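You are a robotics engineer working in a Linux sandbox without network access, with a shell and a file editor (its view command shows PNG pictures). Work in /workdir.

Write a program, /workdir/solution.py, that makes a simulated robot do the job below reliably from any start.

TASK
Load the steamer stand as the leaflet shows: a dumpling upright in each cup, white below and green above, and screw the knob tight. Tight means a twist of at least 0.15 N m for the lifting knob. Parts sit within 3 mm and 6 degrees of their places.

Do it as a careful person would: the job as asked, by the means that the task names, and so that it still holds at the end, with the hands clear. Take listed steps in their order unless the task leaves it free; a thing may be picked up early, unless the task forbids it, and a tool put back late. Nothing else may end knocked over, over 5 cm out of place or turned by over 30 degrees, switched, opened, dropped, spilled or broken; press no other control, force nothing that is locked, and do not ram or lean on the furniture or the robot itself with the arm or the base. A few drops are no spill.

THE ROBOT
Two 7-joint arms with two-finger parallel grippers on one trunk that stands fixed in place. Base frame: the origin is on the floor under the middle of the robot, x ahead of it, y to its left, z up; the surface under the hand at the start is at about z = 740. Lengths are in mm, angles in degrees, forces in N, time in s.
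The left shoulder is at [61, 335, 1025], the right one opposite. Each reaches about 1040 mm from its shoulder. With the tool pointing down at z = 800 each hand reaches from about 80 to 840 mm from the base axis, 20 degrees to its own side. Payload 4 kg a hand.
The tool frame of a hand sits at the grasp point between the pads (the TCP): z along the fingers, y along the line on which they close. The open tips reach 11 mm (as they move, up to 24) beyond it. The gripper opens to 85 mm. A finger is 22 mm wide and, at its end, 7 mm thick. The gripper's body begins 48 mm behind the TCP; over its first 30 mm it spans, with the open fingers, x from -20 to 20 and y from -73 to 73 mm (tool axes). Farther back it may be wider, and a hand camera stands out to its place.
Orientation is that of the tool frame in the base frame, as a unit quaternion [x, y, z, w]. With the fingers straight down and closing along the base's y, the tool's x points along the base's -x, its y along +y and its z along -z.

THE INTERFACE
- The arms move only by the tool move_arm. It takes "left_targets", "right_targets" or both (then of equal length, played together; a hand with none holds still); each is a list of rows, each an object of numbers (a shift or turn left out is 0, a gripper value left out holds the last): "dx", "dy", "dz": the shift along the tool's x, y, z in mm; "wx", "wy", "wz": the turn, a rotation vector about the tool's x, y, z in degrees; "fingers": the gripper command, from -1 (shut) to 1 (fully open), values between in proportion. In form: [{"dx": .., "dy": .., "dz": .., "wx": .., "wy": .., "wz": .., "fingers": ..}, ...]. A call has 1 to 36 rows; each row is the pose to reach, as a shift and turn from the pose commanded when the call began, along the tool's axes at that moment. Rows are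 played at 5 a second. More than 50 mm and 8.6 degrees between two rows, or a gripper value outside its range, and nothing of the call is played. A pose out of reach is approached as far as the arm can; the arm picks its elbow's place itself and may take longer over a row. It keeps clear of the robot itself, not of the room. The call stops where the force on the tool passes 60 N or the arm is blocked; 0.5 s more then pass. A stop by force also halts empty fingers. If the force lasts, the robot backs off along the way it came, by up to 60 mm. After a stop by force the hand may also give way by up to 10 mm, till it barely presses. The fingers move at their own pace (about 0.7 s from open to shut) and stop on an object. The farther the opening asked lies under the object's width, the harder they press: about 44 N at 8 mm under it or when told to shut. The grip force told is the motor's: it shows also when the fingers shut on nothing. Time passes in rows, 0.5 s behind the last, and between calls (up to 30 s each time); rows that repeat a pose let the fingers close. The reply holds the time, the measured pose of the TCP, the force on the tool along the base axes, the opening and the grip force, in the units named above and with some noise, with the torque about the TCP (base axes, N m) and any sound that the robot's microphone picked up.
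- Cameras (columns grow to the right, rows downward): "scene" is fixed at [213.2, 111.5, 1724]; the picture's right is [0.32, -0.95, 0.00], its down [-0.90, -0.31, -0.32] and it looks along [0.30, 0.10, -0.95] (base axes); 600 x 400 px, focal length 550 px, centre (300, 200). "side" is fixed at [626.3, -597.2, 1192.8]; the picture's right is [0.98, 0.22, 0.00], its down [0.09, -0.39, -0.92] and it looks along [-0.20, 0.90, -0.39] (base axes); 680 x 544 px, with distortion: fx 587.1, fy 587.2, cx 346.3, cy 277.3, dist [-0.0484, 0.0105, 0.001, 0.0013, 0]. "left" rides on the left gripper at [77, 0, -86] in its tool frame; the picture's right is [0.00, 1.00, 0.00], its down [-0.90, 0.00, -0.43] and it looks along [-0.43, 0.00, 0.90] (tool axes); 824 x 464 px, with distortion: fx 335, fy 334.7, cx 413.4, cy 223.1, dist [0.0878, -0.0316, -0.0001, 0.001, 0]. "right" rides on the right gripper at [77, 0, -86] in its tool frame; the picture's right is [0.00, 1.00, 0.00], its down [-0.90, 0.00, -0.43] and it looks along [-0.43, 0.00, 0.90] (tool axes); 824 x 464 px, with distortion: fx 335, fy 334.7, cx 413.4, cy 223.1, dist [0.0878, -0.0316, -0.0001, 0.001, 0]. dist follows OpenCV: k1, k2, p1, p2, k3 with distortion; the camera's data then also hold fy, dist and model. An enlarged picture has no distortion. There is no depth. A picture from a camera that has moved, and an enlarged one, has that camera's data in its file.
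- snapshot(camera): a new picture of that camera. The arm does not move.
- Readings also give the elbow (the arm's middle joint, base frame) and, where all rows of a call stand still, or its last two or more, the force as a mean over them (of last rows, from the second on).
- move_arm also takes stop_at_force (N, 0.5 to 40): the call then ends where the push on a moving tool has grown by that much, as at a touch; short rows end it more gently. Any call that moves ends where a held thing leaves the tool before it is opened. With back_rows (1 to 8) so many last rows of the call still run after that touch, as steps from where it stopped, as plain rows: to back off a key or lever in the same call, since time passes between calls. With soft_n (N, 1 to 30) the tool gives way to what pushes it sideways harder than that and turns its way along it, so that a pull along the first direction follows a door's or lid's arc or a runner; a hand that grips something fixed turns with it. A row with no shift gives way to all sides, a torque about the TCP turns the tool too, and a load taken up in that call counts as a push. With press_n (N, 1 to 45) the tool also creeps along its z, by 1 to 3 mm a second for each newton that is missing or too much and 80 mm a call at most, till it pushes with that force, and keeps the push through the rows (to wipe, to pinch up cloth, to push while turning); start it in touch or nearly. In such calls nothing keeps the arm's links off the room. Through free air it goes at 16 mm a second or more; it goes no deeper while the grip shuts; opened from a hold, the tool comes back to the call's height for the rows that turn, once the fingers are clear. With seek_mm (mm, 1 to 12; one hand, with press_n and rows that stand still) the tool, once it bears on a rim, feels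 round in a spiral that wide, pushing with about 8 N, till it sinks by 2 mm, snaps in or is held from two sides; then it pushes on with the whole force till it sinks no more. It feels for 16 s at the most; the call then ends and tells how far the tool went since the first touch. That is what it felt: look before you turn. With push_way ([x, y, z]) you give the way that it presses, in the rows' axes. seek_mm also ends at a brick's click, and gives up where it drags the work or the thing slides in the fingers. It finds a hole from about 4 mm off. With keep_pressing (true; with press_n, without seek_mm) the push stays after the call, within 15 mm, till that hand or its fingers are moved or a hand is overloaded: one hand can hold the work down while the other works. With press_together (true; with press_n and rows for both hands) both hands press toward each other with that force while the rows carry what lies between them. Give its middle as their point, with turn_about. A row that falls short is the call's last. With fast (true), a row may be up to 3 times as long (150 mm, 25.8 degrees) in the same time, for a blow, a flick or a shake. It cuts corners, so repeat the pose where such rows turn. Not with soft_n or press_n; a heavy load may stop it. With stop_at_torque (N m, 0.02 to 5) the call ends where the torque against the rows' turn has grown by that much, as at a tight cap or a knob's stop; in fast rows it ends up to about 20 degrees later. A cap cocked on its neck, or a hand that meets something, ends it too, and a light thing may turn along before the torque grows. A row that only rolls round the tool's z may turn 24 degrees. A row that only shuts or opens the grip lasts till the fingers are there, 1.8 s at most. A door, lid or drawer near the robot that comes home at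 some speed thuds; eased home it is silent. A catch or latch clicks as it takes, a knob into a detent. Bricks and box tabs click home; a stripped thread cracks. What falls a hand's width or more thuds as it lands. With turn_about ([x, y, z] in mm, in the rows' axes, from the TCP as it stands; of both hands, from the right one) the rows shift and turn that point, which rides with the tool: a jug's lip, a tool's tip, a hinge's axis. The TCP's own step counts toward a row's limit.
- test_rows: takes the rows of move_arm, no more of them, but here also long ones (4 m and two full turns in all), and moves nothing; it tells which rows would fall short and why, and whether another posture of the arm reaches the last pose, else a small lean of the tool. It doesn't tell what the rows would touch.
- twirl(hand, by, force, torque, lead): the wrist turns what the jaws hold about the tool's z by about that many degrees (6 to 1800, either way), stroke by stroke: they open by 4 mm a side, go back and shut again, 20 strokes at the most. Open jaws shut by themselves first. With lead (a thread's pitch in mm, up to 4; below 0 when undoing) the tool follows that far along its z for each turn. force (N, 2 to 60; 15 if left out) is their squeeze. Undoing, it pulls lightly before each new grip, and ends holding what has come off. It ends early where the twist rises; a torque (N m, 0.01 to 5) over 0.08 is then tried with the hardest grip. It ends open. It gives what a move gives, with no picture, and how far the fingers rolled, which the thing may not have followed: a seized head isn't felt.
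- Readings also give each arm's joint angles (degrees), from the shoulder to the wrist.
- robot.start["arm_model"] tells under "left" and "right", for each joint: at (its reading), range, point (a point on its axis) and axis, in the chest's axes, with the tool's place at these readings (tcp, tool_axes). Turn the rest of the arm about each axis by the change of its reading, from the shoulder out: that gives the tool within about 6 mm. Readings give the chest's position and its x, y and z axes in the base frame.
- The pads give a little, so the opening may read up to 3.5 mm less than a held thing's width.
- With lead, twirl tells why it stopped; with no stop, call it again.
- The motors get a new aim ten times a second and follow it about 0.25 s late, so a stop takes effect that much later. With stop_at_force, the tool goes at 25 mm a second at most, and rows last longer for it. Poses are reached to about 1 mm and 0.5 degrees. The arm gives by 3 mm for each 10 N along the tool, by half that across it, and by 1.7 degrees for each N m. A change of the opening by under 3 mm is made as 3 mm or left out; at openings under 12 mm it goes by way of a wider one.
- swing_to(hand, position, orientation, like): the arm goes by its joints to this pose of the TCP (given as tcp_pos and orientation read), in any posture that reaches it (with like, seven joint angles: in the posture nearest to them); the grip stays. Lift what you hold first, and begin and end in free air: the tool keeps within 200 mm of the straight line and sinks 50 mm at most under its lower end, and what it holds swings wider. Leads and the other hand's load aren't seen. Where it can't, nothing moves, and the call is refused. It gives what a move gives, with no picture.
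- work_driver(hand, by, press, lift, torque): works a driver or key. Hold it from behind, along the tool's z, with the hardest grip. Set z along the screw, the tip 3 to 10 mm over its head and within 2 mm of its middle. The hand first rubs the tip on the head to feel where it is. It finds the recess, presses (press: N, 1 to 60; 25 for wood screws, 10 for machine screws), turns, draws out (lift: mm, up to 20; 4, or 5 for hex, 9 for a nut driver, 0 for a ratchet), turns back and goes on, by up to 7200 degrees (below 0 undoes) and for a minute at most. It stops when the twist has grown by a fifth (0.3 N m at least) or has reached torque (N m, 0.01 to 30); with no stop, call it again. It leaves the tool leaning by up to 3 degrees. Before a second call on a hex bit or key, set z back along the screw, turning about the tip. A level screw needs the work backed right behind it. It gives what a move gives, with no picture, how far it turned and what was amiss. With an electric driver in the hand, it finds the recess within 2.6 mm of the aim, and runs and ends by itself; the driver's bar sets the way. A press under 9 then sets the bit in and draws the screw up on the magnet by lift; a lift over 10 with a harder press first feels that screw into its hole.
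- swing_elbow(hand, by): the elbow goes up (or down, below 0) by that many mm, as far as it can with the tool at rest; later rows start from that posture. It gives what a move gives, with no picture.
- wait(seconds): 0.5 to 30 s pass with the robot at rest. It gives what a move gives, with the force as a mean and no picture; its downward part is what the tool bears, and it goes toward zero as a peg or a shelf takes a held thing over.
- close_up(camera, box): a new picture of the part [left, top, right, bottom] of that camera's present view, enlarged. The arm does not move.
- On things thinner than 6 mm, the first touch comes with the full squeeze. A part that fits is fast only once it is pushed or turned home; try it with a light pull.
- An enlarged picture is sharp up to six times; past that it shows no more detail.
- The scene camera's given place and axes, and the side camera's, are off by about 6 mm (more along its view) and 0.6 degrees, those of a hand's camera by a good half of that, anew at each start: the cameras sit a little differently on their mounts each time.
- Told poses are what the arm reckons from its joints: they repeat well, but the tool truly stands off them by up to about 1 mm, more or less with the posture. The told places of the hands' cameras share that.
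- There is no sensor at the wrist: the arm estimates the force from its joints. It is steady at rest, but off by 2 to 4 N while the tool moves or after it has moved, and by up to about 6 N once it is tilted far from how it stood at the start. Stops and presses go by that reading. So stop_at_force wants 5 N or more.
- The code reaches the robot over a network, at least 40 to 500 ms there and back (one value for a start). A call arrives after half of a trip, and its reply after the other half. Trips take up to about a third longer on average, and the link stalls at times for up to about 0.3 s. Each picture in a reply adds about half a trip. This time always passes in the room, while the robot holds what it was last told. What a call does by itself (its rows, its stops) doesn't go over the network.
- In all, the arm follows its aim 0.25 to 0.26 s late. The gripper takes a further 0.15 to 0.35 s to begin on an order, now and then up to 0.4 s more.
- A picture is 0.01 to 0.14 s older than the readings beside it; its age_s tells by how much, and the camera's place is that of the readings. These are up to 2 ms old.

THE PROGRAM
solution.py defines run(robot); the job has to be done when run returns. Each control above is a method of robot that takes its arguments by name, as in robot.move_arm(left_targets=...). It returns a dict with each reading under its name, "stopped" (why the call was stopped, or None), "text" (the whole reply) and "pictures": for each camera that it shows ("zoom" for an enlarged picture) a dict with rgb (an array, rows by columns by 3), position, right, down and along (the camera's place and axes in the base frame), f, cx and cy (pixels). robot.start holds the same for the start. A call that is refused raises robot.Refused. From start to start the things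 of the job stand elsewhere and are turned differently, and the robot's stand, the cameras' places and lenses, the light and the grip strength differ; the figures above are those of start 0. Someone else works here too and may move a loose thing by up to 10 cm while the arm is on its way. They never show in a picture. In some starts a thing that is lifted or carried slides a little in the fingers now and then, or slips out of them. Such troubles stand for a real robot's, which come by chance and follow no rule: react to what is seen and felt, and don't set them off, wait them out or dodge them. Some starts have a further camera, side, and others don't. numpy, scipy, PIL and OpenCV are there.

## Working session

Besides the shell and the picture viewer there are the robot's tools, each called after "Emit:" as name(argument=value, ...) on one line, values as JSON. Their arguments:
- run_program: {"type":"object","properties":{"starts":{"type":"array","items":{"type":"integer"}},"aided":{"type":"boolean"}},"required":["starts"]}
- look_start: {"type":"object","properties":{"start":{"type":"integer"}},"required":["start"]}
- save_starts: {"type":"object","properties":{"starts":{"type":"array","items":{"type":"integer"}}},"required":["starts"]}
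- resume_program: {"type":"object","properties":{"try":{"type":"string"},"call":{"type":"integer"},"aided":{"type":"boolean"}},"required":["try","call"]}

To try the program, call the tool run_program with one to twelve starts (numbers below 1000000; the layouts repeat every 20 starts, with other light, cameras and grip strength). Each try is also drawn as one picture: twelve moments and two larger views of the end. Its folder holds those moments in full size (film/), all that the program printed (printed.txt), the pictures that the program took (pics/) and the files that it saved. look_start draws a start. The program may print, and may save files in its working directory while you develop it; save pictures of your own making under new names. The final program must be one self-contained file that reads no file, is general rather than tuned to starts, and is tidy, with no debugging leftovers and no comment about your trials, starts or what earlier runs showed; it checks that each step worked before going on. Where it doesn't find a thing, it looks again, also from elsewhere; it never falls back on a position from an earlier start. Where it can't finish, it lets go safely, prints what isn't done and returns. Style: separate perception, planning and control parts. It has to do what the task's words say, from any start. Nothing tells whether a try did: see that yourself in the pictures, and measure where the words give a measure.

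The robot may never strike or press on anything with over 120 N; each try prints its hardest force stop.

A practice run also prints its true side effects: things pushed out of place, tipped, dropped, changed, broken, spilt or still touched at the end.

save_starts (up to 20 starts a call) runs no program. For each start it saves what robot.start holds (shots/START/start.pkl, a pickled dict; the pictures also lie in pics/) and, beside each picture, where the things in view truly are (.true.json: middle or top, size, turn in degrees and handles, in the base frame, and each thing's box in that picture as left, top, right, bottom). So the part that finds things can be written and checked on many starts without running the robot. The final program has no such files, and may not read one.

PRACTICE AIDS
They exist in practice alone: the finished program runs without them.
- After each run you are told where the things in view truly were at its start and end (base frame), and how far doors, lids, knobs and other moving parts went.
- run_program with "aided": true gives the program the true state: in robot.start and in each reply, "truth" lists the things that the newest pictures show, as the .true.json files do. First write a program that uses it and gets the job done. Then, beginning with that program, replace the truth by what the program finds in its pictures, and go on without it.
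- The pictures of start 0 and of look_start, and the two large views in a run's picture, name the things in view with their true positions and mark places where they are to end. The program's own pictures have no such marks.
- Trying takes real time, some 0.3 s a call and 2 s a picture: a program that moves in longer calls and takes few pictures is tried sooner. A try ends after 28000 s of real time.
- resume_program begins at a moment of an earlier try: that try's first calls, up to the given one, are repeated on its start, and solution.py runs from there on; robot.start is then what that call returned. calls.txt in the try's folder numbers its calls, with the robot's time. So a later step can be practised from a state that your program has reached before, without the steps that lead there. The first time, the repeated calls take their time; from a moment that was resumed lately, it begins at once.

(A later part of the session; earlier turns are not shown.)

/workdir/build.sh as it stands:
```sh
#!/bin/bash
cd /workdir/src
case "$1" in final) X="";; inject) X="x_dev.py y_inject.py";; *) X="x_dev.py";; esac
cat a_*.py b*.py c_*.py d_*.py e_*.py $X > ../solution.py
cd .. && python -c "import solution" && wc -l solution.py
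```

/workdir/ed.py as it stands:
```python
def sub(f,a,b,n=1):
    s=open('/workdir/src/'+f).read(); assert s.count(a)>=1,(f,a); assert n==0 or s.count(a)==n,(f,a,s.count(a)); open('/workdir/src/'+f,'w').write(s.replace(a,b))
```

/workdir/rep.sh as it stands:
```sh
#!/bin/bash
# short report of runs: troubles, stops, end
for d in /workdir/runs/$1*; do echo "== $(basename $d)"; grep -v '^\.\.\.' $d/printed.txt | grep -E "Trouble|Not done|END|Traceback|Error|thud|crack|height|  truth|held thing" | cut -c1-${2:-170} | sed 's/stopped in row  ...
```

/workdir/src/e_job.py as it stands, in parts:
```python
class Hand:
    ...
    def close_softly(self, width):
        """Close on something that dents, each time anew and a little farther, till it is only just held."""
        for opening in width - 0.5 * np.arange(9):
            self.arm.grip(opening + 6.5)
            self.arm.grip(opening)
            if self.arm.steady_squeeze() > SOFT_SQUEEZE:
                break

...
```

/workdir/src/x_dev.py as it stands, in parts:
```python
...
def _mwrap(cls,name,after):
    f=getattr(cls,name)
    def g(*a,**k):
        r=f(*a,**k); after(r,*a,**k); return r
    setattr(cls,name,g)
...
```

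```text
truly, at the end (base frame, mm): steamer stand middle [412.0, 265.0, 793.0], turned -89.0 degrees; short sleeve middle [411.0, 265.0, 762.0], turned 44.0 degrees; steamer plate middle [412.0, 265.0, 783.0], turned 91.0 degrees; white potato dumpling middle [377.0, 299.0, 790.0], turned -75.0 degrees; white potato dumpling middle [446.0, 230.0, 790.0], turned -158.0 degrees; white potato dumpling middle [378.0, 232.0, 790.0], turned -30.0 degrees; white potato dumpling middle [446.0, 299.0, 790.0], turned 5.0 degrees; long sleeve middle [411.0, 265.0, 802.0], turned -103.0 degrees; steamer plate middle [412.0, 265.0, 830.0], turned -89.0 degrees; green potato dumpling middle [445.0, 299.0, 837.0], turned 4.0 degrees; green potato dumpling middle [379.0, 230.0, 837.0], turned 43.0 degrees; green potato dumpling middle [446.0, 231.0, 837.0], turned -9.0 degrees; green potato dumpling middle [377.0, 298.0, 837.0], turned 28.0 degrees; lifting knob middle [412.0, 265.0, 857.0], turned 159.0 degrees; peg board middle [266.0, 276.0, 750.0], turned -88.0 degrees; white dumpling board middle [489.0, 467.0, 744.0], turned -91.0 degrees
                                                                                                                                                                                                                                                                                                                                                                                                                                                                                                                                                                                                                                                                                                                                                                                                                                                                                                                                                                                                                                                                                                                                                                                                                                                                                             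                                                                                                                                                                                                                                                                                                                                                                                                                                                                                                                                                                                                                                                                                                                                                                                                                                                                                                                                                                                                                                                                                                                                                                                                                                                                                                     .

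start 55: the program ran to its end; ended at 1407 s after 645 calls; force stops 0; side effects: none; picture: runs/045_start55/film.png
truly, at the start (base frame, mm): steamer stand middle [423.0, 162.0, 793.0], turned -91.0 degrees; short sleeve middle [259.0, 208.0, 758.0], turned -93.0 degrees; steamer plate middle [336.0, 352.0, 751.0], turned -93.0 degrees; white potato dumpling middle [484.0, 439.0, 763.0], turned -90.0 degrees; white potato dumpling middle [484.0, 383.0, 763.0], turned -53.0 degrees; white potato dumpling middle [484.0, 327.0, 763.0], turned -16.0 degrees; white potato dumpling middle [484.0, 271.0, 763.0], turned 21.0 degrees; long sleeve middle [255.0, 150.0, 765.0], turned -93.0 degrees; steamer plate middle [333.0, -50.0, 751.0], turned -91.0 degrees; green potato dumpling middle [484.0, 59.0, 763.0], turned -90.0 degrees; green potato dumpling middle [484.0, 3.0, 763.0], turned -53.0 degrees; green potato dumpling middle [484.0, -53.0, 763.0], turned -16.0 degrees; green potato dumpling middle [484.0, -109.0, 763.0], turned 21.0 degrees; lifting knob middle [252.0, 93.0, 773.0], turned -93.0 degrees; white dumpling board middle [484.0, 355.0, 744.0], turned -90.0 degrees; green dumpling board middle [484.0, -25.0, 744.0], turned -90.0 degrees
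truly, at the end (base frame, mm): steamer stand middle [423.0, 162.0, 793.0], turned -91.0 degrees; short sleeve middle [423.0, 163.0, 762.0], turned 153.0 degrees; steamer plate middle [424.0, 162.0, 783.0], turned -90.0 degrees; white potato dumpling middle [390.0, 128.0, 790.0], turned 0.0 degrees; white potato dumpling middle [458.0, 198.0, 790.0], turned 5.0 degrees; long sleeve middle [423.0, 162.0, 802.0], turned -27.0 degrees; steamer plate middle [424.0, 163.0, 830.0], turned -91.0 degrees; green potato dumpling middle [458.0, 197.0, 837.0], turned 15.0 degrees; green potato dumpling middle [390.0, 130.0, 837.0], turned 53.0 degrees; green potato dumpling middle [457.0, 128.0, 837.0], turned 0.0 degrees; green potato dumpling middle [391.0, 198.0, 837.0], turned 21.0 degrees; lifting knob middle [423.0, 162.0, 857.0], turned -98.0 degrees; steamer stand leaflet middle [632.0, 164.0, 873.0], turned -90.0 degrees; white dumpling board middle [484.0, 355.0, 744.0], turned -90.0 degrees; peg board middle [255.0, 151.0, 750.0], turned -93.0 degrees; green dumpling board middle [484.0, -25.0, 744.0], turned -90.0 degrees
                                                                                                                                                                                                                                                                                                                                                                                                                                                                                                                                                                                                                                                                                                                                                                                                                                                                                                                                                                                                                                                                                                                                                                                                                                                                                                        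                                                                                                                                                                                                                                                                                                                                                                                                                                                                                                                                                                                                                                                                                                                                                                                                                                                                                                                                                                                                                                                                                                                                                                                                                                                                                          .

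start 56: the program ran to its end; ended at 979 s after 518 calls; force stops 0; side effects: none; picture: runs/045_start56/film.png
truly, at the start (base frame, mm): steamer stand middle [435.0, 165.0, 793.0], turned -90.0 degrees; short sleeve middle [291.0, 219.0, 758.0], turned -95.0 degrees; steamer plate middle [319.0, 391.0, 751.0], turned 103.0 degrees; white potato dumpling middle [491.0, 464.0, 763.0], turned -87.0 degrees; white potato dumpling middle [493.0, 408.0, 763.0], turned -50.0 degrees; white potato dumpling middle [496.0, 352.0, 763.0], turned -13.0 degrees; white potato dumpling middle [498.0, 296.0, 763.0], turned 24.0 degrees; long sleeve middle [286.0, 161.0, 765.0], turned -95.0 degrees; steamer plate middle [334.0, -76.0, 751.0], turned -91.0 degrees; green potato dumpling middle [485.0, 61.0, 763.0], turned -86.0 degrees; green potato dumpling middle [489.0, 5.0, 763.0], turned -49.0 degrees; green potato dumpling middle [494.0, -51.0, 763.0], turned -12.0 degrees; green potato dumpling middle [498.0, -107.0, 763.0], turned 25.0 degrees; lifting knob middle [281.0, 103.0, 773.0], turned -95.0 degrees; green dumpling board middle [492.0, -23.0, 744.0], turned -86.0 degrees; peg board middle [286.0, 161.0, 750.0], turned -95.0 degrees
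truly, at the end (base frame, mm): steamer stand middle [435.0, 165.0, 793.0], turned -91.0 degrees; short sleeve middle [435.0, 165.0, 762.0], turned -1.0 degrees; steamer plate middle [435.0, 165.0, 783.0], turned 89.0 degrees; white potato dumpling middle [401.0, 200.0, 790.0], turned -43.0 degrees; white potato dumpling middle [469.0, 130.0, 790.0], turned -37.0 degrees; white potato dumpling middle [400.0, 131.0, 790.0], turned -31.0 degrees; white potato dumpling middle [470.0, 199.0, 790.0], turned 7.0 degrees; long sleeve middle [435.0, 166.0, 802.0], turned -81.0 degrees; steamer plate middle [434.0, 165.0, 830.0], turned -91.0 degrees; green potato dumpling middle [468.0, 199.0, 837.0], turned 19.0 degrees; green potato dumpling middle [399.0, 131.0, 837.0], turned 56.0 degrees; green potato dumpling middle [468.0, 132.0, 837.0], turned -12.0 degrees; green potato dumpling middle [401.0, 199.0, 837.0], turned 26.0 degrees; lifting knob middle [435.0, 165.0, 857.0], turned -104.0 degrees; peg board middle [286.0, 161.0, 750.0], turned -95.0 degrees; steamer stand leaflet middle [648.0, 114.0, 873.0], turned -91.0 degrees
                                                                                                                                                                                                                                                                                                                                                                                                                                                                                                                                                                                                                                                                                                                                                                                                                                                                                                                                                                                                                                                                                                                                                                                                                                                                                                   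                                                                                                                                                                                                                                                                                                                                                                                                                                                                                                                                                                                                                                                                                                                                                                                                                                                                                                                                                                                                                                                                                                                                                                                                                                                                                               .

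start 57: the program ran to its end; ended at 1060 s after 596 calls; force stops 0; side effects: none; picture: runs/045_start57/film.png
truly, at the start (base frame, mm): steamer stand middle [485.0, 165.0, 793.0], turned -90.0 degrees; short sleeve middle [364.0, 212.0, 758.0], turned -105.0 degrees; steamer plate middle [357.0, 388.0, 751.0], turned -86.0 degrees; white potato dumpling middle [527.0, 440.0, 763.0], turned -89.0 degrees; white potato dumpling middle [528.0, 384.0, 763.0], turned -52.0 degrees; white potato dumpling middle [529.0, 328.0, 763.0], turned -15.0 degrees; white potato dumpling middle [530.0, 272.0, 763.0], turned 22.0 degrees; long sleeve middle [349.0, 156.0, 765.0], turned -105.0 degrees; steamer plate middle [371.0, -49.0, 751.0], turned -95.0 degrees; green potato dumpling middle [541.0, 42.0, 763.0], turned -98.0 degrees; green potato dumpling middle [533.0, -14.0, 763.0], turned -61.0 degrees; green potato dumpling middle [526.0, -69.0, 763.0], turned -24.0 degrees; green potato dumpling middle [519.0, -125.0, 763.0], turned 13.0 degrees; lifting knob middle [334.0, 100.0, 773.0], turned -105.0 degrees; white dumpling board middle [529.0, 356.0, 744.0], turned -89.0 degrees; steamer stand leaflet middle [699.0, 165.0, 873.0], turned -90.0 degrees
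truly, at the end (base frame, mm): steamer stand middle [485.0, 165.0, 793.0], turned -90.0 degrees; short sleeve middle [485.0, 166.0, 762.0], turned -104.0 degrees; steamer plate middle [485.0, 166.0, 783.0], turned -90.0 degrees; white potato dumpling middle [451.0, 200.0, 790.0], turned -44.0 degrees; white potato dumpling middle [519.0, 132.0, 790.0], turned -156.0 degrees; white potato dumpling middle [452.0, 132.0, 790.0], turned 90.0 degrees; white potato dumpling middle [519.0, 200.0, 790.0], turned 7.0 degrees; long sleeve middle [485.0, 165.0, 802.0], turned -46.0 degrees; steamer plate middle [484.0, 165.0, 830.0], turned -91.0 degrees; green potato dumpling middle [518.0, 199.0, 837.0], turned 7.0 degrees; green potato dumpling middle [450.0, 132.0, 837.0], turned 44.0 degrees; green potato dumpling middle [518.0, 132.0, 837.0], turned -8.0 degrees; green potato dumpling middle [450.0, 200.0, 837.0], turned 13.0 degrees; lifting knob middle [485.0, 165.0, 857.0], turned -113.0 degrees; peg board middle [349.0, 156.0, 750.0], turned -105.0 degrees; steamer stand leaflet middle [699.0, 165.0, 873.0], turned -90.0 degrees
                                                                                                                                                                                                                                                                                                                                                                                                                                                                                                                                                                                                                                                                                                                                                                                                                                                                                                                                                                                                                                                                                                                                                                                                                                                                                                 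                                                                                                                                                                                                                                                                                                                                                                                                                                                                                                                                                                                                                                                                                                                                                                                                                                                                                                                                                                                                                                                                                                                                                                                                                                                                                                 .

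start 58: the program ran to its end; ended at 1073 s after 585 calls; force stops 0; side effects: none; picture: runs/045_start58/film.png
truly, at the start (base frame, mm): steamer stand middle [529.0, 166.0, 793.0], turned -87.0 degrees; short sleeve middle [406.0, 233.0, 758.0], turned -90.0 degrees; steamer plate middle [430.0, 400.0, 751.0], turned 26.0 degrees; white potato dumpling middle [584.0, 439.0, 763.0], turned -90.0 degrees; white potato dumpling middle [584.0, 383.0, 763.0], turned -53.0 degrees; white potato dumpling middle [584.0, 327.0, 763.0], turned -16.0 degrees; white potato dumpling middle [584.0, 271.0, 763.0], turned 21.0 degrees; long sleeve middle [406.0, 175.0, 765.0], turned -90.0 degrees; steamer plate middle [428.0, -42.0, 751.0], turned 174.0 degrees; green potato dumpling middle [584.0, 59.0, 763.0], turned -90.0 degrees; green potato dumpling middle [584.0, 3.0, 763.0], turned -53.0 degrees; green potato dumpling middle [584.0, -53.0, 763.0], turned -16.0 degrees; green potato dumpling middle [584.0, -109.0, 763.0], turned 21.0 degrees; lifting knob middle [406.0, 117.0, 773.0], turned -90.0 degrees; white dumpling board middle [584.0, 355.0, 744.0], turned -90.0 degrees; green dumpling board middle [584.0, -25.0, 744.0], turned -90.0 degrees
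truly, at the end (base frame, mm): steamer stand middle [529.0, 166.0, 793.0], turned -88.0 degrees; short sleeve middle [529.0, 165.0, 762.0], turned -93.0 degrees; steamer plate middle [529.0, 166.0, 783.0], turned -2.0 degrees; white potato dumpling middle [497.0, 201.0, 790.0], turned -47.0 degrees; white potato dumpling middle [562.0, 132.0, 790.0], turned -159.0 degrees; white potato dumpling middle [494.0, 133.0, 790.0], turned 88.0 degrees; white potato dumpling middle [565.0, 199.0, 790.0], turned 4.0 degrees; long sleeve middle [529.0, 166.0, 802.0], turned -92.0 degrees; steamer plate middle [529.0, 166.0, 830.0], turned 178.0 degrees; green potato dumpling middle [563.0, 199.0, 837.0], turned 13.0 degrees; green potato dumpling middle [495.0, 133.0, 837.0], turned 51.0 degrees; green potato dumpling middle [562.0, 131.0, 837.0], turned -2.0 degrees; green potato dumpling middle [496.0, 200.0, 837.0], turned 20.0 degrees; lifting knob middle [529.0, 166.0, 857.0], turned -130.0 degrees; peg board middle [406.0, 175.0, 750.0], turned -90.0 degrees; steamer stand leaflet middle [744.0, 181.0, 873.0], turned -89.0 degrees
                                                                                                                                                                                                                                                                                                                                                                                                                                                                                                                                                                                                                                                                                                                                                                                                                                                                                                                                                                                                                                                                                                                                                                                                                                                                                                   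                                                                                                                                                                                                                                                                                                                                                                                                                                                                                                                                                                                                                                                                                                                                                                                                                                                                                                                                                                                                                                                                                                                                                                                                                                                                                               .

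start 59: the program ran to its end; ended at 1171 s after 565 calls; force stops 0; side effects: none; picture: runs/045_start59/film.png
truly, at the start (base frame, mm): steamer stand middle [435.0, 165.0, 793.0], turned -90.0 degrees; short sleeve middle [308.0, 222.0, 758.0], turned -111.0 degrees; steamer plate middle [335.0, 404.0, 751.0], turned -91.0 degrees; white potato dumpling middle [484.0, 439.0, 763.0], turned -90.0 degrees; white potato dumpling middle [484.0, 383.0, 763.0], turned -53.0 degrees; white potato dumpling middle [484.0, 327.0, 763.0], turned -16.0 degrees; white potato dumpling middle [484.0, 271.0, 763.0], turned 21.0 degrees; long sleeve middle [287.0, 168.0, 765.0], turned -111.0 degrees; steamer plate middle [332.0, -30.0, 751.0], turned -87.0 degrees; green potato dumpling middle [484.0, 51.0, 763.0], turned -91.0 degrees; green potato dumpling middle [483.0, -5.0, 763.0], turned -54.0 degrees; green potato dumpling middle [482.0, -61.0, 763.0], turned -17.0 degrees; green potato dumpling middle [481.0, -117.0, 763.0], turned 20.0 degrees; lifting knob middle [267.0, 113.0, 773.0], turned -111.0 degrees; green dumpling board middle [483.0, -33.0, 744.0], turned -91.0 degrees; white dumpling board middle [484.0, 355.0, 744.0], turned -90.0 degrees
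truly, at the end (base frame, mm): steamer stand middle [435.0, 165.0, 793.0], turned -93.0 degrees; short sleeve middle [435.0, 164.0, 762.0], turned -119.0 degrees; steamer plate middle [435.0, 165.0, 783.0], turned -93.0 degrees; white potato dumpling middle [402.0, 201.0, 790.0], turned -48.0 degrees; white potato dumpling middle [468.0, 131.0, 790.0], turned -160.0 degrees; white potato dumpling middle [400.0, 133.0, 790.0], turned 87.0 degrees; white potato dumpling middle [471.0, 198.0, 790.0], turned 2.0 degrees; long sleeve middle [435.0, 165.0, 802.0], turned -38.0 degrees; steamer plate middle [435.0, 164.0, 830.0], turned -93.0 degrees; green potato dumpling middle [470.0, 198.0, 837.0], turned 12.0 degrees; green potato dumpling middle [399.0, 132.0, 837.0], turned 49.0 degrees; green potato dumpling middle [467.0, 129.0, 837.0], turned -4.0 degrees; green potato dumpling middle [403.0, 199.0, 837.0], turned 18.0 degrees; lifting knob middle [435.0, 165.0, 857.0], turned -121.0 degrees; steamer stand leaflet middle [633.0, 157.0, 873.0], turned -89.0 degrees; peg board middle [287.0, 168.0, 750.0], turned -110.0 degrees
                                                                                                                                                                                                                                                                                                                                                                                                                                                                                                                                                                                                                                                                                                                                                                                                                                                                                                                                                                                                                                                                                                                                                                                                                                                                                                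                                                                                                                                                                                                                                                                                                                                                                                                                                                                                                                                                                                                                                                                                                                                                                                                                                                                                                                                                                                                                                                                                                                                                                                                                                                                                                  .

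start 60: the program ran to its end; ended at 1312 s after 639 calls; force stops 0; side effects: none; picture: runs/045_start60/film.png
truly, at the start (base frame, mm): steamer stand middle [522.0, 164.0, 793.0], turned -86.0 degrees; short sleeve middle [408.0, 216.0, 758.0], turned -101.0 degrees; steamer plate middle [427.0, 378.0, 751.0], turned -93.0 degrees; white potato dumpling middle [581.0, 455.0, 763.0], turned -92.0 degrees; white potato dumpling middle [580.0, 399.0, 763.0], turned -55.0 degrees; white potato dumpling middle [578.0, 343.0, 763.0], turned -18.0 degrees; white potato dumpling middle [576.0, 287.0, 763.0], turned 19.0 degrees; long sleeve middle [396.0, 159.0, 765.0], turned -101.0 degrees; steamer plate middle [425.0, -53.0, 751.0], turned -93.0 degrees; green potato dumpling middle [584.0, 59.0, 763.0], turned -90.0 degrees; green potato dumpling middle [584.0, 3.0, 763.0], turned -53.0 degrees; green potato dumpling middle [584.0, -53.0, 763.0], turned -16.0 degrees; green potato dumpling middle [584.0, -109.0, 763.0], turned 21.0 degrees; lifting knob middle [385.0, 102.0, 773.0], turned -101.0 degrees; green dumpling board middle [584.0, -25.0, 744.0], turned -90.0 degrees; quartered tin middle [575.0, -275.0, 764.0], turned -90.0 degrees
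truly, at the end (base frame, mm): steamer stand middle [522.0, 164.0, 793.0], turned -87.0 degrees; short sleeve middle [523.0, 164.0, 762.0], turned -109.0 degrees; steamer plate middle [523.0, 164.0, 783.0], turned -91.0 degrees; white potato dumpling middle [489.0, 200.0, 790.0], turned -152.0 degrees; white potato dumpling middle [556.0, 130.0, 790.0], turned -160.0 degrees; white potato dumpling middle [488.0, 132.0, 790.0], turned -32.0 degrees; white potato dumpling middle [557.0, 197.0, 790.0], turned 3.0 degrees; long sleeve middle [522.0, 164.0, 802.0], turned -12.0 degrees; steamer plate middle [522.0, 164.0, 830.0], turned -92.0 degrees; green potato dumpling middle [557.0, 197.0, 837.0], turned 14.0 degrees; green potato dumpling middle [488.0, 131.0, 837.0], turned 51.0 degrees; green potato dumpling middle [556.0, 129.0, 837.0], turned -1.0 degrees; green potato dumpling middle [489.0, 198.0, 837.0], turned 21.0 degrees; lifting knob middle [522.0, 164.0, 857.0], turned -125.0 degrees; peg board middle [396.0, 159.0, 750.0], turned -101.0 degrees; steamer stand leaflet middle [739.0, 164.0, 873.0], turned -88.0 degrees
                                                                                                                                                                                                                                                                                                                                                                                                                                                                                                                                                                                                                                                                                                                                                                                                                                                                                                                                                                                                                                                                                                                                                                                                                                                                                              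                                                                                                                                                                                                                                                                                                                                                                                                                                                                                                                                                                                                                                                                                                                                                                                                                                                                                                                                                                                                                                                                                                                                                                                                                                                                                                    .

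start 61: the program ran to its end; ended at 1195 s after 674 calls; force stops 0; side effects: none; picture: runs/045_start61/film.png
truly, at the start (base frame, mm): steamer stand middle [502.0, 265.0, 793.0], turned -92.0 degrees; short sleeve middle [352.0, 309.0, 758.0], turned -83.0 degrees; steamer plate middle [443.0, 500.0, 751.0], turned -87.0 degrees; white potato dumpling middle [584.0, 539.0, 763.0], turned -90.0 degrees; white potato dumpling middle [584.0, 483.0, 763.0], turned -53.0 degrees; white potato dumpling middle [584.0, 427.0, 763.0], turned -16.0 degrees; white potato dumpling middle [584.0, 371.0, 763.0], turned 21.0 degrees; long sleeve middle [359.0, 252.0, 765.0], turned -83.0 degrees; steamer plate middle [422.0, 54.0, 751.0], turned -86.0 degrees; green potato dumpling middle [584.0, 159.0, 763.0], turned -90.0 degrees; green potato dumpling middle [584.0, 103.0, 763.0], turned -53.0 degrees; green potato dumpling middle [584.0, 47.0, 763.0], turned -16.0 degrees; green potato dumpling middle [584.0, -9.0, 763.0], turned 21.0 degrees; lifting knob middle [366.0, 194.0, 773.0], turned -83.0 degrees; three well tin middle [410.0, -165.0, 764.0], turned -90.0 degrees; white dumpling board middle [584.0, 455.0, 744.0], turned -90.0 degrees
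truly, at the end (base frame, mm): steamer stand middle [457.0, 313.0, 793.0], turned -95.0 degrees; short sleeve middle [456.0, 312.0, 762.0], turned -75.0 degrees; steamer plate middle [457.0, 313.0, 783.0], turned -90.0 degrees; white potato dumpling middle [424.0, 348.0, 790.0], turned -45.0 degrees; white potato dumpling middle [491.0, 278.0, 790.0], turned -158.0 degrees; white potato dumpling middle [423.0, 279.0, 790.0], turned -30.0 degrees; white potato dumpling middle [492.0, 347.0, 790.0], turned 5.0 degrees; long sleeve middle [457.0, 313.0, 802.0], turned -144.0 degrees; steamer plate middle [457.0, 313.0, 830.0], turned -90.0 degrees; green potato dumpling middle [491.0, 347.0, 837.0], turned 15.0 degrees; green potato dumpling middle [423.0, 279.0, 837.0], turned 53.0 degrees; green potato dumpling middle [490.0, 279.0, 837.0], turned 0.0 degrees; green potato dumpling middle [423.0, 348.0, 837.0], turned 6.0 degrees; lifting knob middle [457.0, 313.0, 857.0], turned -121.0 degrees; peg board middle [359.0, 251.0, 750.0], turned -83.0 degrees; white dumpling board middle [584.0, 455.0, 744.0], turned -90.0 degrees
                                                                                                                                                                                                                                                                                                                                                                                                                                                                                                                                                                                                                                                                                                                                                                                                                                                                                                                                                                                                                                                                                                                                                                                                                                                                                                   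                                                                                                                                                                                                                                                                                                                                                                                                                                                                                                                                                                                                                                                                                                                                                                                                                                                                                                                                                                                                                                                                                                                                                                                                                                                                                               .

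start 62: the program ran to its end; ended at 1113 s after 602 calls; force stops 0; side effects: none; picture: runs/045_start62/film.png
truly, at the start (base frame, mm): steamer stand middle [443.0, 217.0, 793.0], turned -90.0 degrees; short sleeve middle [281.0, 288.0, 758.0], turned -80.0 degrees; steamer plate middle [311.0, 441.0, 751.0], turned -86.0 degrees; white potato dumpling middle [464.0, 494.0, 763.0], turned -89.0 degrees; white potato dumpling middle [465.0, 438.0, 763.0], turned -52.0 degrees; white potato dumpling middle [466.0, 382.0, 763.0], turned -15.0 degrees; white potato dumpling middle [466.0, 326.0, 763.0], turned 22.0 degrees; long sleeve middle [291.0, 231.0, 765.0], turned -80.0 degrees; steamer plate middle [312.0, 21.0, 751.0], turned -96.0 degrees; green potato dumpling middle [469.0, 83.0, 763.0], turned -90.0 degrees; green potato dumpling middle [469.0, 27.0, 763.0], turned -53.0 degrees; green potato dumpling middle [469.0, -29.0, 763.0], turned -16.0 degrees; green potato dumpling middle [469.0, -85.0, 763.0], turned 21.0 degrees; lifting knob middle [301.0, 174.0, 773.0], turned -80.0 degrees; green dumpling board middle [469.0, -1.0, 744.0], turned -90.0 degrees; white dumpling board middle [465.0, 410.0, 744.0], turned -89.0 degrees
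truly, at the end (base frame, mm): steamer stand middle [443.0, 217.0, 793.0], turned -90.0 degrees; short sleeve middle [443.0, 217.0, 762.0], turned 141.0 degrees; steamer plate middle [442.0, 218.0, 783.0], turned -90.0 degrees; white potato dumpling middle [409.0, 252.0, 790.0], turned -150.0 degrees; white potato dumpling middle [475.0, 183.0, 790.0], turned -157.0 degrees; white potato dumpling middle [408.0, 185.0, 790.0], turned -30.0 degrees; white potato dumpling middle [477.0, 252.0, 790.0], turned -7.0 degrees; long sleeve middle [443.0, 217.0, 802.0], turned 39.0 degrees; steamer plate middle [443.0, 217.0, 830.0], turned -90.0 degrees; green potato dumpling middle [478.0, 251.0, 837.0], turned 14.0 degrees; green potato dumpling middle [409.0, 183.0, 837.0], turned 52.0 degrees; green potato dumpling middle [478.0, 182.0, 837.0], turned 0.0 degrees; green potato dumpling middle [409.0, 251.0, 837.0], turned 21.0 degrees; lifting knob middle [443.0, 217.0, 857.0], turned -103.0 degrees; steamer stand leaflet middle [634.0, 209.0, 873.0], turned -91.0 degrees; peg board middle [291.0, 231.0, 750.0], turned -80.0 degrees
                                                                                                                                                                                                                                                                                                                                                                                                                                                                                                                                                                                                                                                                                                                                                                                                                                                                                                                                                                                                                                                                                                                                                                                                                                                                                                 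                                                                                                                                                                                                                                                                                                                                                                                                                                                                                                                                                                                                                                                                                                                                                                                                                                                                                                                                                                                                                                                                                                                                                                                                                                                                                                 .

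start 63: the program ran to its end; ended at 1077 s after 578 calls; force stops 0; side effects: none; picture: runs/045_start63/film.png
truly, at the start (base frame, mm): steamer stand middle [506.0, 166.0, 793.0], turned -92.0 degrees; short sleeve middle [298.0, 219.0, 758.0], turned -77.0 degrees; steamer plate middle [351.0, 404.0, 751.0], turned -90.0 degrees; white potato dumpling middle [532.0, 453.0, 763.0], turned -86.0 degrees; white potato dumpling middle [536.0, 397.0, 763.0], turned -49.0 degrees; white potato dumpling middle [540.0, 341.0, 763.0], turned -12.0 degrees; white potato dumpling middle [544.0, 285.0, 763.0], turned 25.0 degrees; long sleeve middle [310.0, 163.0, 765.0], turned -77.0 degrees; steamer plate middle [370.0, -68.0, 751.0], turned -95.0 degrees; green potato dumpling middle [540.0, 56.0, 763.0], turned -92.0 degrees; green potato dumpling middle [538.0, 0.0, 763.0], turned -55.0 degrees; green potato dumpling middle [536.0, -55.0, 763.0], turned -18.0 degrees; green potato dumpling middle [535.0, -111.0, 763.0], turned 19.0 degrees; lifting knob middle [323.0, 106.0, 773.0], turned -77.0 degrees; white dumpling board middle [538.0, 369.0, 744.0], turned -86.0 degrees; green dumpling board middle [537.0, -28.0, 744.0], turned -92.0 degrees
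truly, at the end (base frame, mm): steamer stand middle [507.0, 166.0, 793.0], turned -93.0 degrees; short sleeve middle [507.0, 167.0, 762.0], turned -73.0 degrees; steamer plate middle [507.0, 167.0, 783.0], turned -91.0 degrees; white potato dumpling middle [473.0, 201.0, 790.0], turned -71.0 degrees; white potato dumpling middle [540.0, 132.0, 790.0], turned -154.0 degrees; white potato dumpling middle [473.0, 134.0, 790.0], turned -30.0 degrees; white potato dumpling middle [542.0, 200.0, 790.0], turned 9.0 degrees; long sleeve middle [506.0, 166.0, 802.0], turned 12.0 degrees; steamer plate middle [506.0, 166.0, 830.0], turned -91.0 degrees; green potato dumpling middle [540.0, 199.0, 837.0], turned 28.0 degrees; green potato dumpling middle [470.0, 132.0, 837.0], turned 50.0 degrees; green potato dumpling middle [540.0, 131.0, 837.0], turned -3.0 degrees; green potato dumpling middle [472.0, 200.0, 837.0], turned 18.0 degrees; lifting knob middle [507.0, 166.0, 857.0], turned -65.0 degrees; steamer stand leaflet middle [699.0, 156.0, 873.0], turned -90.0 degrees; white dumpling board middle [538.0, 369.0, 744.0], turned -86.0 degrees
                                                                                                                                                                                                                                                                                                                                                                                                                                                                                                                                                                                                                                                                                                                                                                                                                                                                                                                                                                                                                                                                                                                                                                                                                                                                                        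                                                                                                                                                                                                                                                                                                                                                                                                                                                                                                                                                                                                                                                                                                                                                                                                                                                                                                                                                                                                                                                                                                                                                                                                                                                                                                          .
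```

```bash
cd /workdir; ./rep.sh 045 170 | grep -v "truth\|height"; for d in runs/045_*; do echo -n "${d:9}: "; grep -E "held (white|green)" $d/printed.txt | sed -E 's/.*s=([0-9.]+) w=([0-9.]+) f=([0-9.]+).*tilt [0-9.]+\/([0-9]+).*/\1|\2|\4/' | awk 'NR%2==0' | tr '\n' ' '; echo; done
```

```text
== 045_start52
   #237 t=384.3 move_arm stop: LEFT | None | tcp [579.5, 453.1, 775.6] w 37.5 f 0.1 F [0.2, -0.2, 0.7]
END 621 1178.7 tight True rolled 2169.0 elbow 377.1 324.9 wall 510.0 cpu 35
== 045_start53
END 585 1129.1 tight True rolled 2169.0 elbow 402.0 338.8 wall 513.0 cpu 33
== 045_start54
END 549 1099.0 tight True rolled 2169.0 elbow 453.1 357.2 wall 612.0 cpu 34
== 045_start55
Trouble: the white dumpling is not where it was.
   #309 t=600.3 move_arm stop: LEFT | None | tcp [484.7, 439.1, 775.7] w 37.6 f 0.0 F [-0.4, -0.4, 0.9]
END 645 1406.3 tight True rolled 2170.0 elbow 405.0 325.0 wall 513.0 cpu 51
== 045_start56
END 518 978.6 tight True rolled 2169.0 elbow 386.2 326.1 wall 510.0 cpu 34
== 045_start57
END 596 1059.7 tight True rolled 2169.0 elbow 404.1 325.9 wall 513.0 cpu 32
== 045_start58
END 585 1072.7 tight True rolled 2170.0 elbow 404.0 324.0 wall 510.0 cpu 33
== 045_start59
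END 565 1170.3 tight True rolled 2169.0 elbow 405.7 326.2 wall 513.0 cpu 34
== 045_start60
   #61 t=133.2 move_arm stop: LEFT | None | tcp [390.8, 303.0, 818.1] w 0.0 f 28.3 F [0.5, -1.4, -0.4]
Trouble: the plate slipped out of the fingers.
Trouble: the white dumpling is not where it was.
END 639 1311.2 tight True rolled 2169.0 elbow 387.0 329.1 wall 510.0 cpu 50
== 045_start61
   #469 t=687.4 move_arm stop: LEFT | None | tcp [584.0, 102.3, 783.7] w 37.2 f 0.8 F [0.1, -0.5, 0.4]
END 674 1194.5 tight True rolled 2169.0 elbow 455.0 381.0 wall 612.0 cpu 31
== 045_start62
Trouble: the white dumpling is not where it was.
END 602 1112.6 tight True rolled 2170.0 elbow 429.1 343.9 wall 561.0 cpu 52
== 045_start63
   #377 t=577.4 move_arm stop: LEFT | None | tcp [538.2, -1.0, 777.8] w 38.1 f 0.0 F [0.8, 0.6, -0.1]
   #470 t=702.6 move_arm stop: LEFT | None | tcp [535.4, -112.4, 776.7] w 37.6 f 0.1 F [2.1, 1.1, 0.7]
END 578 1077.2 tight True rolled 2170.0 elbow 376.1 326.0 wall 513.0 cpu 32
start52: 0.55|37.5|0 0.61|38.1|0 0.62|37.5|0 0.58|37.2|0 0.68|37.2|0 0.63|37.5|0 0.71|37.2|0 0.56|37.2|0 
start53: 0.64|37.3|0 0.60|37.6|0 0.61|37.3|0 0.63|38.3|0 0.71|38.0|0 0.73|38.3|0 0.78|37.6|0 0.75|38.0|0 
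start54: 0.65|37.9|0 0.61|37.2|0 0.66|38.4|0 0.69|37.7|0 0.80|37.2|0 0.67|37.7|0 0.67|37.7|0 0.65|37.9|0 
start55: 0.69|37.2|0 0.58|37.6|0 0.67|36.9|0 0.67|37.2|0 0.76|37.6|0 0.77|37.6|0 0.76|36.9|0 0.84|38.0|0 
start56: 0.62|37.8|0 0.60|37.1|0 0.67|36.7|0 0.69|37.8|0 0.73|37.4|0 0.76|37.4|0 0.75|37.4|0 0.82|37.8|0 
start57: 0.63|38.1|0 0.53|37.4|0 0.65|36.8|0 0.59|37.1|0 0.78|38.1|1 0.73|37.4|0 0.71|38.1|0 0.78|37.1|0 
start58: 0.62|38.4|0 0.56|37.1|0 0.68|36.8|0 0.62|37.1|0 0.70|37.8|0 0.75|37.8|0 0.78|36.8|0 0.55|37.1|0 
start59: 0.64|38.0|0 0.61|37.2|0 0.69|36.9|0 0.64|37.2|0 0.78|38.0|0 0.71|37.7|0 0.74|37.7|0 0.80|38.0|0 
start60: 0.56|37.1|1 0.61|37.7|0 0.70|38.1|0 0.75|37.7|0 0.73|37.1|0 0.73|37.7|0 0.86|36.7|0 0.72|37.1|0 
start61: 0.56|37.6|0 0.62|37.2|0 0.65|36.8|0 0.59|37.6|0 0.68|37.6|0 0.77|37.2|0 0.76|37.6|0 0.70|37.6|0 
start62: 0.62|38.5|0 0.61|37.7|1 0.59|37.4|0 0.65|37.4|0 0.72|37.7|0 0.75|37.7|0 0.71|36.6|0 0.68|38.1|0 
start63: 0.56|37.2|0 0.56|37.6|0 0.62|38.1|0 0.66|38.4|0 0.79|37.6|0 0.78|38.1|0 0.81|37.6|0 0.68|38.1|0 
```

```bash
cd /workdir; grep -E "cup |in place|Trouble" runs/045_start55/printed.txt | cut -c1-130 | tail -32; for s in "52 237" "55 309" "61 469" "63 377" "63 470"; do set -- $s; echo "== $s"; awk -v n=$2 '$1>=n-32 && $1<=n+3 {printf "%s ", substr($4,1,1)}' runs/045_start$1/calls.txt; echo; grep -A2 "#$2 t=" runs/045_start$1/printed.txt | tail -2 | cut -c1-150; done
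```

```text
The short sleeve is in place.
The plate is in place.
     #129 cup sight_in_cup<seat s=0.77 off [0.5 1. ] err [ 0.6  0.2 -0.7] tilt 0.0/0
The white dumpling is in place.
Trouble: the white dumpling is not where it was.
     #150 cup sight_in_cup<sits s=0.90 off [0.5 1. ] err [ 0.7  0.1 -0.7] tilt 0.0/0
     #214 cup sight_in_cup<seat s=0.90 off [-0.5  0. ] err [-0.1  0.7 -0.7] tilt 0.0/0
The white dumpling is in place.
     #284 cup sight_in_cup<seat s=0.70 off [0.5 1. ] err [-0.2  0.1 -0.7] tilt 0.0/0
The white dumpling is in place.
     #342 cup sight_in_cup<seat s=0.80 off [0. 0.] err [ 0.2  0.8 -0.7] tilt 0.0/0
The white dumpling is in place.
The long sleeve is in place.
     #369 cup sight_in_cup<sits s=0.85 off [1. 1.] err [ 0.9 -0.2 -0.7] tilt 0.0/0
     #369 cup sight_in_cup<sits s=0.93 off [-0.5  0. ] err [-0.4  0.6 -0.7] tilt 0.0/0
     #369 cup sight_in_cup<sits s=0.90 off [0.5 1. ] err [-0.4 -0.2 -0.7] tilt 0.0/0
     #369 cup sight_in_cup<sits s=0.83 off [0. 0.] err [-0.1  0.6 -0.7] tilt 0.0/0
The plate is in place.
     #447 cup sight_in_cup<seat s=0.67 off [0.5 0. ] err [ 1.  -0.4 -0.6] tilt 0.0/0
The green dumpling is in place.
     #489 cup sight_in_cup<seat s=0.78 off [0.5 0.5] err [ 0.6  0.2 -0.8] tilt 0.0/0
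The green dumpling is in place.
     #535 cup sight_in_cup<seat s=0.69 off [0. 0.] err [ 0.7  0.6 -0.7] tilt 0.0/0
The green dumpling is in place.
     #567 cup sight_in_cup<seat s=0.75 off [1. 0.] err [ 0.6 -0.3 -0.6] tilt 0.0/0
The green dumpling is in place.
The knob is in place.
     #645 cup sight_in_cup<sits s=0.77 off [0.  0.5] err [ 0.7  0.5 -0.6] tilt 0.0/0
     #645 cup sight_in_cup<sits s=0.86 off [1. 1.] err [ 0.6  1.1 -0.8] tilt 0.0/0
     #645 cup sight_in_cup<sits s=0.89 off [0. 0.] err [ 0.6  1.  -0.7] tilt 0.0/0
     #645 cup sight_in_cup<sits s=0.80 off [1. 0.] err [ 0.7  0.1 -0.6] tilt 0.0/0
== 52 237
w w w c m m w m s m w s c m c m c m w m w w w w w w w w w w m w m w w w 
     #271 held white dumpling s=0.71 w=37.2 f=0.6 slid [0. 0. 0.] 0.0 err [-0.4 -0.8 -0.3] tilt 0.0/0
     #273 plate sight<check_stand [0.4 0.3] err [-1.  -0.8  0.2] tilt 0.2/0
== 55 309
s s c m m w m s m w s c m c m m c m w m w w w w w w w w w w m w m w w w 
     #334 held white dumpling s=0.75 w=37.2 f=1.5 slid [-0.5 -0.  -0. ] 0.0 err [ 0.7  0.7 -0.5] tilt 0.3/0
     #336 plate sight<check_stand [0.1 0. ] err [ 0.2  1.  -0.2] tilt 0.0/0
== 61 469
w w w w w w m w m w w w w w w w w w w m w m w w w w w w w w w w m c m c 
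     #470 held green dumpling s=0.81 w=37.2 f=0.8 slid [-0.5  0.   0. ] 0.0 err [-0.  -0.7 -1. ] tilt 0.1/0
     #472 held green dumpling s=0.77 w=37.2 f=1.0 slid [0. 0. 0.] 0.0 err [ 0.9 -0.1 -1. ] tilt 0.1/0
== 63 377
s s c m m w m s m w s c m c m c m m w m w w w w w w w w w w m w m w w w 
     #389 held green dumpling s=0.62 w=38.1 f=0.6 slid [-1.5  0.   0. ] 0.0 err [ 0.9 -0.3  0.5] tilt 0.0/0
     #391 plate sight<check_stand [0.3 0.1] err [ 0.6 -0.3  0.7] tilt 0.1/0
== 63 470
s c m m w m s m w s c m m c m m c m w m w w w w w w w w w w m w m w w w 
     #482 held green dumpling s=0.68 w=38.1 f=0.6 slid [-0.5  0.   0. ] 0.0 err [-0.   0.3  0.2] tilt 0.4/0
     #484 plate sight<check_stand [0.6 0.1] err [ 0.2 -0.5  0.5] tilt 0.0/0
```

View /workdir/runs/045_start55/film.png

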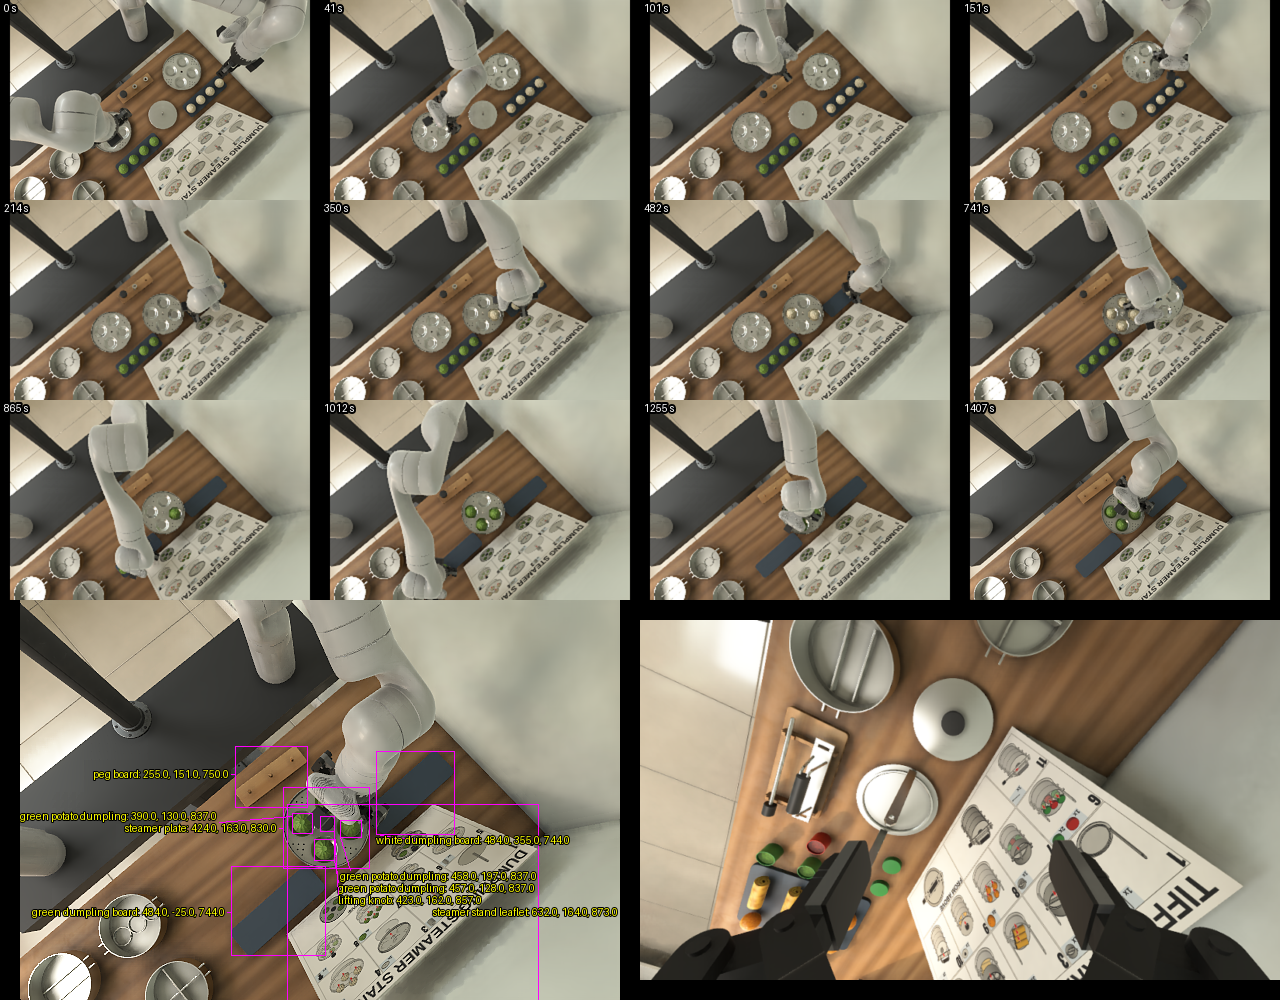

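```bash
cd /workdir && python - <<'EOF'
from ed import sub
sub('e_job.py','width - 0.5 * np.arange(9)','width - 0.35 * np.arange(13)')
EOF
cat >> src/x_dev.py <<'EOF'
_mwrap(Arm,'steady_squeeze',lambda r,s: print(f"     #{SPY.n} rung {sys._getframe(2).f_code.co_name} w={s.width} f={r:.1f}"))
EOF
./build.sh inject; cat rep2.sh
```

```text
2239 solution.py
#!/bin/bash
# recovery report
for d in /workdir/runs/$1*; do echo "== $(basename $d)"; grep -E "Trouble|Stopped|END|Traceback|Error|File|DROP|fallen|salvage|resting|watch False|in place|crack" $d/printed.txt | sed 's/ dumpling//; s/^ *//; s/The \(.*\) is in place./+\1/; s/\. / /g; s/  */ /g' | cut -c1-${2:-150} | awk '/^\+/{printf "%s ",$0; n=1; next} {if(n)print ""; n=0; print}'; done
```

Emit:
run_program(starts=[64,65,66,67,68,69,70,71], aided=true)

```text
start 64: the program ran to its end; ended at 2416 s after 1171 calls; force stops 0; side effects: none; picture: runs/046_start64/film.png
truly, at the start (base frame, mm): steamer stand middle [535.0, 165.0, 793.0], turned -90.0 degrees; short sleeve middle [361.0, 158.0, 758.0], turned -95.0 degrees; steamer plate middle [412.0, 390.0, 751.0], turned -103.0 degrees; white potato dumpling middle [573.0, 470.0, 763.0], turned -90.0 degrees; white potato dumpling middle [573.0, 414.0, 763.0], turned -53.0 degrees; white potato dumpling middle [573.0, 358.0, 763.0], turned -16.0 degrees; white potato dumpling middle [572.0, 302.0, 763.0], turned 21.0 degrees; long sleeve middle [356.0, 100.0, 765.0], turned -95.0 degrees; steamer plate middle [400.0, -91.0, 751.0], turned -90.0 degrees; green potato dumpling middle [585.0, 17.0, 763.0], turned -99.0 degrees; green potato dumpling middle [576.0, -39.0, 763.0], turned -62.0 degrees; green potato dumpling middle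 [568.0, -94.0, 763.0], turned -25.0 degrees; green potato dumpling middle [559.0, -149.0, 763.0], turned 12.0 degrees; lifting knob middle [350.0, 42.0, 773.0], turned -95.0 degrees; white dumpling board middle [573.0, 386.0, 744.0], turned -90.0 degrees; peg board middle [356.0, 100.0, 750.0], turned -95.0 degrees
truly, at the end (base frame, mm): steamer stand middle [535.0, 165.0, 793.0], turned -90.0 degrees; short sleeve middle [535.0, 165.0, 762.0], turned -81.0 degrees; steamer plate middle [535.0, 166.0, 783.0], turned -90.0 degrees; white potato dumpling middle [501.0, 199.0, 790.0], turned -137.0 degrees; white potato dumpling middle [570.0, 133.0, 790.0], turned -37.0 degrees; white potato dumpling middle [502.0, 133.0, 790.0], turned -46.0 degrees; white potato dumpling middle [570.0, 200.0, 790.0], turned 5.0 degrees; long sleeve middle [534.0, 165.0, 802.0], turned -21.0 degrees; steamer plate middle [535.0, 164.0, 830.0], turned -90.0 degrees; green potato dumpling middle [568.0, 200.0, 837.0], turned 5.0 degrees; green potato dumpling middle [502.0, 131.0, 837.0], turned 15.0 degrees; green potato dumpling middle [569.0, 131.0, 837.0], turned -1.0 degrees; green potato dumpling middle [501.0, 199.0, 837.0], turned 12.0 degrees; lifting knob middle [535.0, 165.0, 857.0], turned -79.0 degrees; steamer stand leaflet middle [745.0, 126.0, 873.0], turned -89.0 degrees; white dumpling board middle [573.0, 386.0, 744.0], turned -90.0 degrees
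                                                                                                                                                                                                                                                                                                                                                                                                                                                                                                                                                                                                                                                                                                                                                                                                                                                                                                                                                                                                                                                                                                                                                                                                                                                                                                                                                                                                                                                                                                                                                                                                                                                                                                                                                                                                                                                                                                                                                                                                                                                                                                                                                                                                                                                                                                                                                                                                                                                                                                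                                                                                                  .

start 65: the program ran to its end; ended at 2719 s after 1293 calls; force stops 0; side effects: none; picture: runs/046_start65/film.png
truly, at the start (base frame, mm): steamer stand middle [408.0, 161.0, 793.0], turned 88.0 degrees; short sleeve middle [247.0, 234.0, 758.0], turned -89.0 degrees; steamer plate middle [323.0, 385.0, 751.0], turned 83.0 degrees; white potato dumpling middle [484.0, 439.0, 763.0], turned -90.0 degrees; white potato dumpling middle [484.0, 383.0, 763.0], turned -53.0 degrees; white potato dumpling middle [484.0, 327.0, 763.0], turned -16.0 degrees; white potato dumpling middle [484.0, 271.0, 763.0], turned 21.0 degrees; long sleeve middle [248.0, 176.0, 765.0], turned -89.0 degrees; steamer plate middle [322.0, -59.0, 751.0], turned -165.0 degrees; green potato dumpling middle [484.0, 59.0, 763.0], turned -90.0 degrees; green potato dumpling middle [484.0, 3.0, 763.0], turned -53.0 degrees; green potato dumpling middle [484.0, -53.0, 763.0], turned -16.0 degrees; green potato dumpling middle [484.0, -109.0, 763.0], turned 21.0 degrees; lifting knob middle [248.0, 118.0, 773.0], turned -89.0 degrees; green dumpling board middle [484.0, -25.0, 744.0], turned -90.0 degrees; white dumpling board middle [484.0, 355.0, 744.0], turned -90.0 degrees
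truly, at the end (base frame, mm): steamer stand middle [354.0, 201.0, 793.0], turned 89.0 degrees; short sleeve middle [354.0, 201.0, 762.0], turned -92.0 degrees; steamer plate middle [354.0, 201.0, 783.0], turned 90.0 degrees; white potato dumpling middle [387.0, 166.0, 790.0], turned -47.0 degrees; white potato dumpling middle [320.0, 235.0, 790.0], turned -92.0 degrees; white potato dumpling middle [322.0, 167.0, 790.0], turned 90.0 degrees; white potato dumpling middle [388.0, 234.0, 790.0], turned 5.0 degrees; long sleeve middle [354.0, 201.0, 802.0], turned -73.0 degrees; steamer plate middle [354.0, 201.0, 830.0], turned 180.0 degrees; green potato dumpling middle [387.0, 234.0, 837.0], turned 15.0 degrees; green potato dumpling middle [319.0, 167.0, 837.0], turned 53.0 degrees; green potato dumpling middle [388.0, 165.0, 837.0], turned -90.0 degrees; green potato dumpling middle [319.0, 234.0, 837.0], turned 23.0 degrees; lifting knob middle [354.0, 201.0, 857.0], turned -55.0 degrees; peg board middle [247.0, 176.0, 750.0], turned -89.0 degrees; white dumpling board middle [484.0, 355.0, 744.0], turned -90.0 degrees
                                                                                                                                                                                                                                                                                                                                                                                                                                                                                                                                                                                                                                                                                                                                                                                                                                                                                                                                                                                                                                                                                                                                                                                                                                                                                                      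                                                                                                                                                                                                                                                                                                                                                                                                                                                                                                                                                                                                                                                                                                                                                                                                                                                                                                                                                                                                                                                                                                                                                                                                                                                                                            .

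start 66: the program ran to its end; ended at 2243 s after 1037 calls; force stops 0; side effects: none; picture: runs/046_start66/film.png
truly, at the start (base frame, mm): steamer stand middle [488.0, 166.0, 793.0], turned -91.0 degrees; short sleeve middle [380.0, 225.0, 758.0], turned -91.0 degrees; steamer plate middle [369.0, 398.0, 751.0], turned -94.0 degrees; white potato dumpling middle [518.0, 472.0, 763.0], turned -90.0 degrees; white potato dumpling middle [518.0, 416.0, 763.0], turned -53.0 degrees; white potato dumpling middle [519.0, 360.0, 763.0], turned -16.0 degrees; white potato dumpling middle [519.0, 304.0, 763.0], turned 21.0 degrees; long sleeve middle [379.0, 167.0, 765.0], turned -91.0 degrees; steamer plate middle [395.0, -55.0, 751.0], turned -91.0 degrees; green potato dumpling middle [534.0, 59.0, 763.0], turned -90.0 degrees; green potato dumpling middle [534.0, 3.0, 763.0], turned -53.0 degrees; green potato dumpling middle [534.0, -53.0, 763.0], turned -16.0 degrees; green potato dumpling middle [534.0, -109.0, 763.0], turned 21.0 degrees; lifting knob middle [378.0, 109.0, 773.0], turned -91.0 degrees; white dumpling board middle [518.0, 388.0, 744.0], turned -90.0 degrees; green dumpling board middle [534.0, -25.0, 744.0], turned -90.0 degrees
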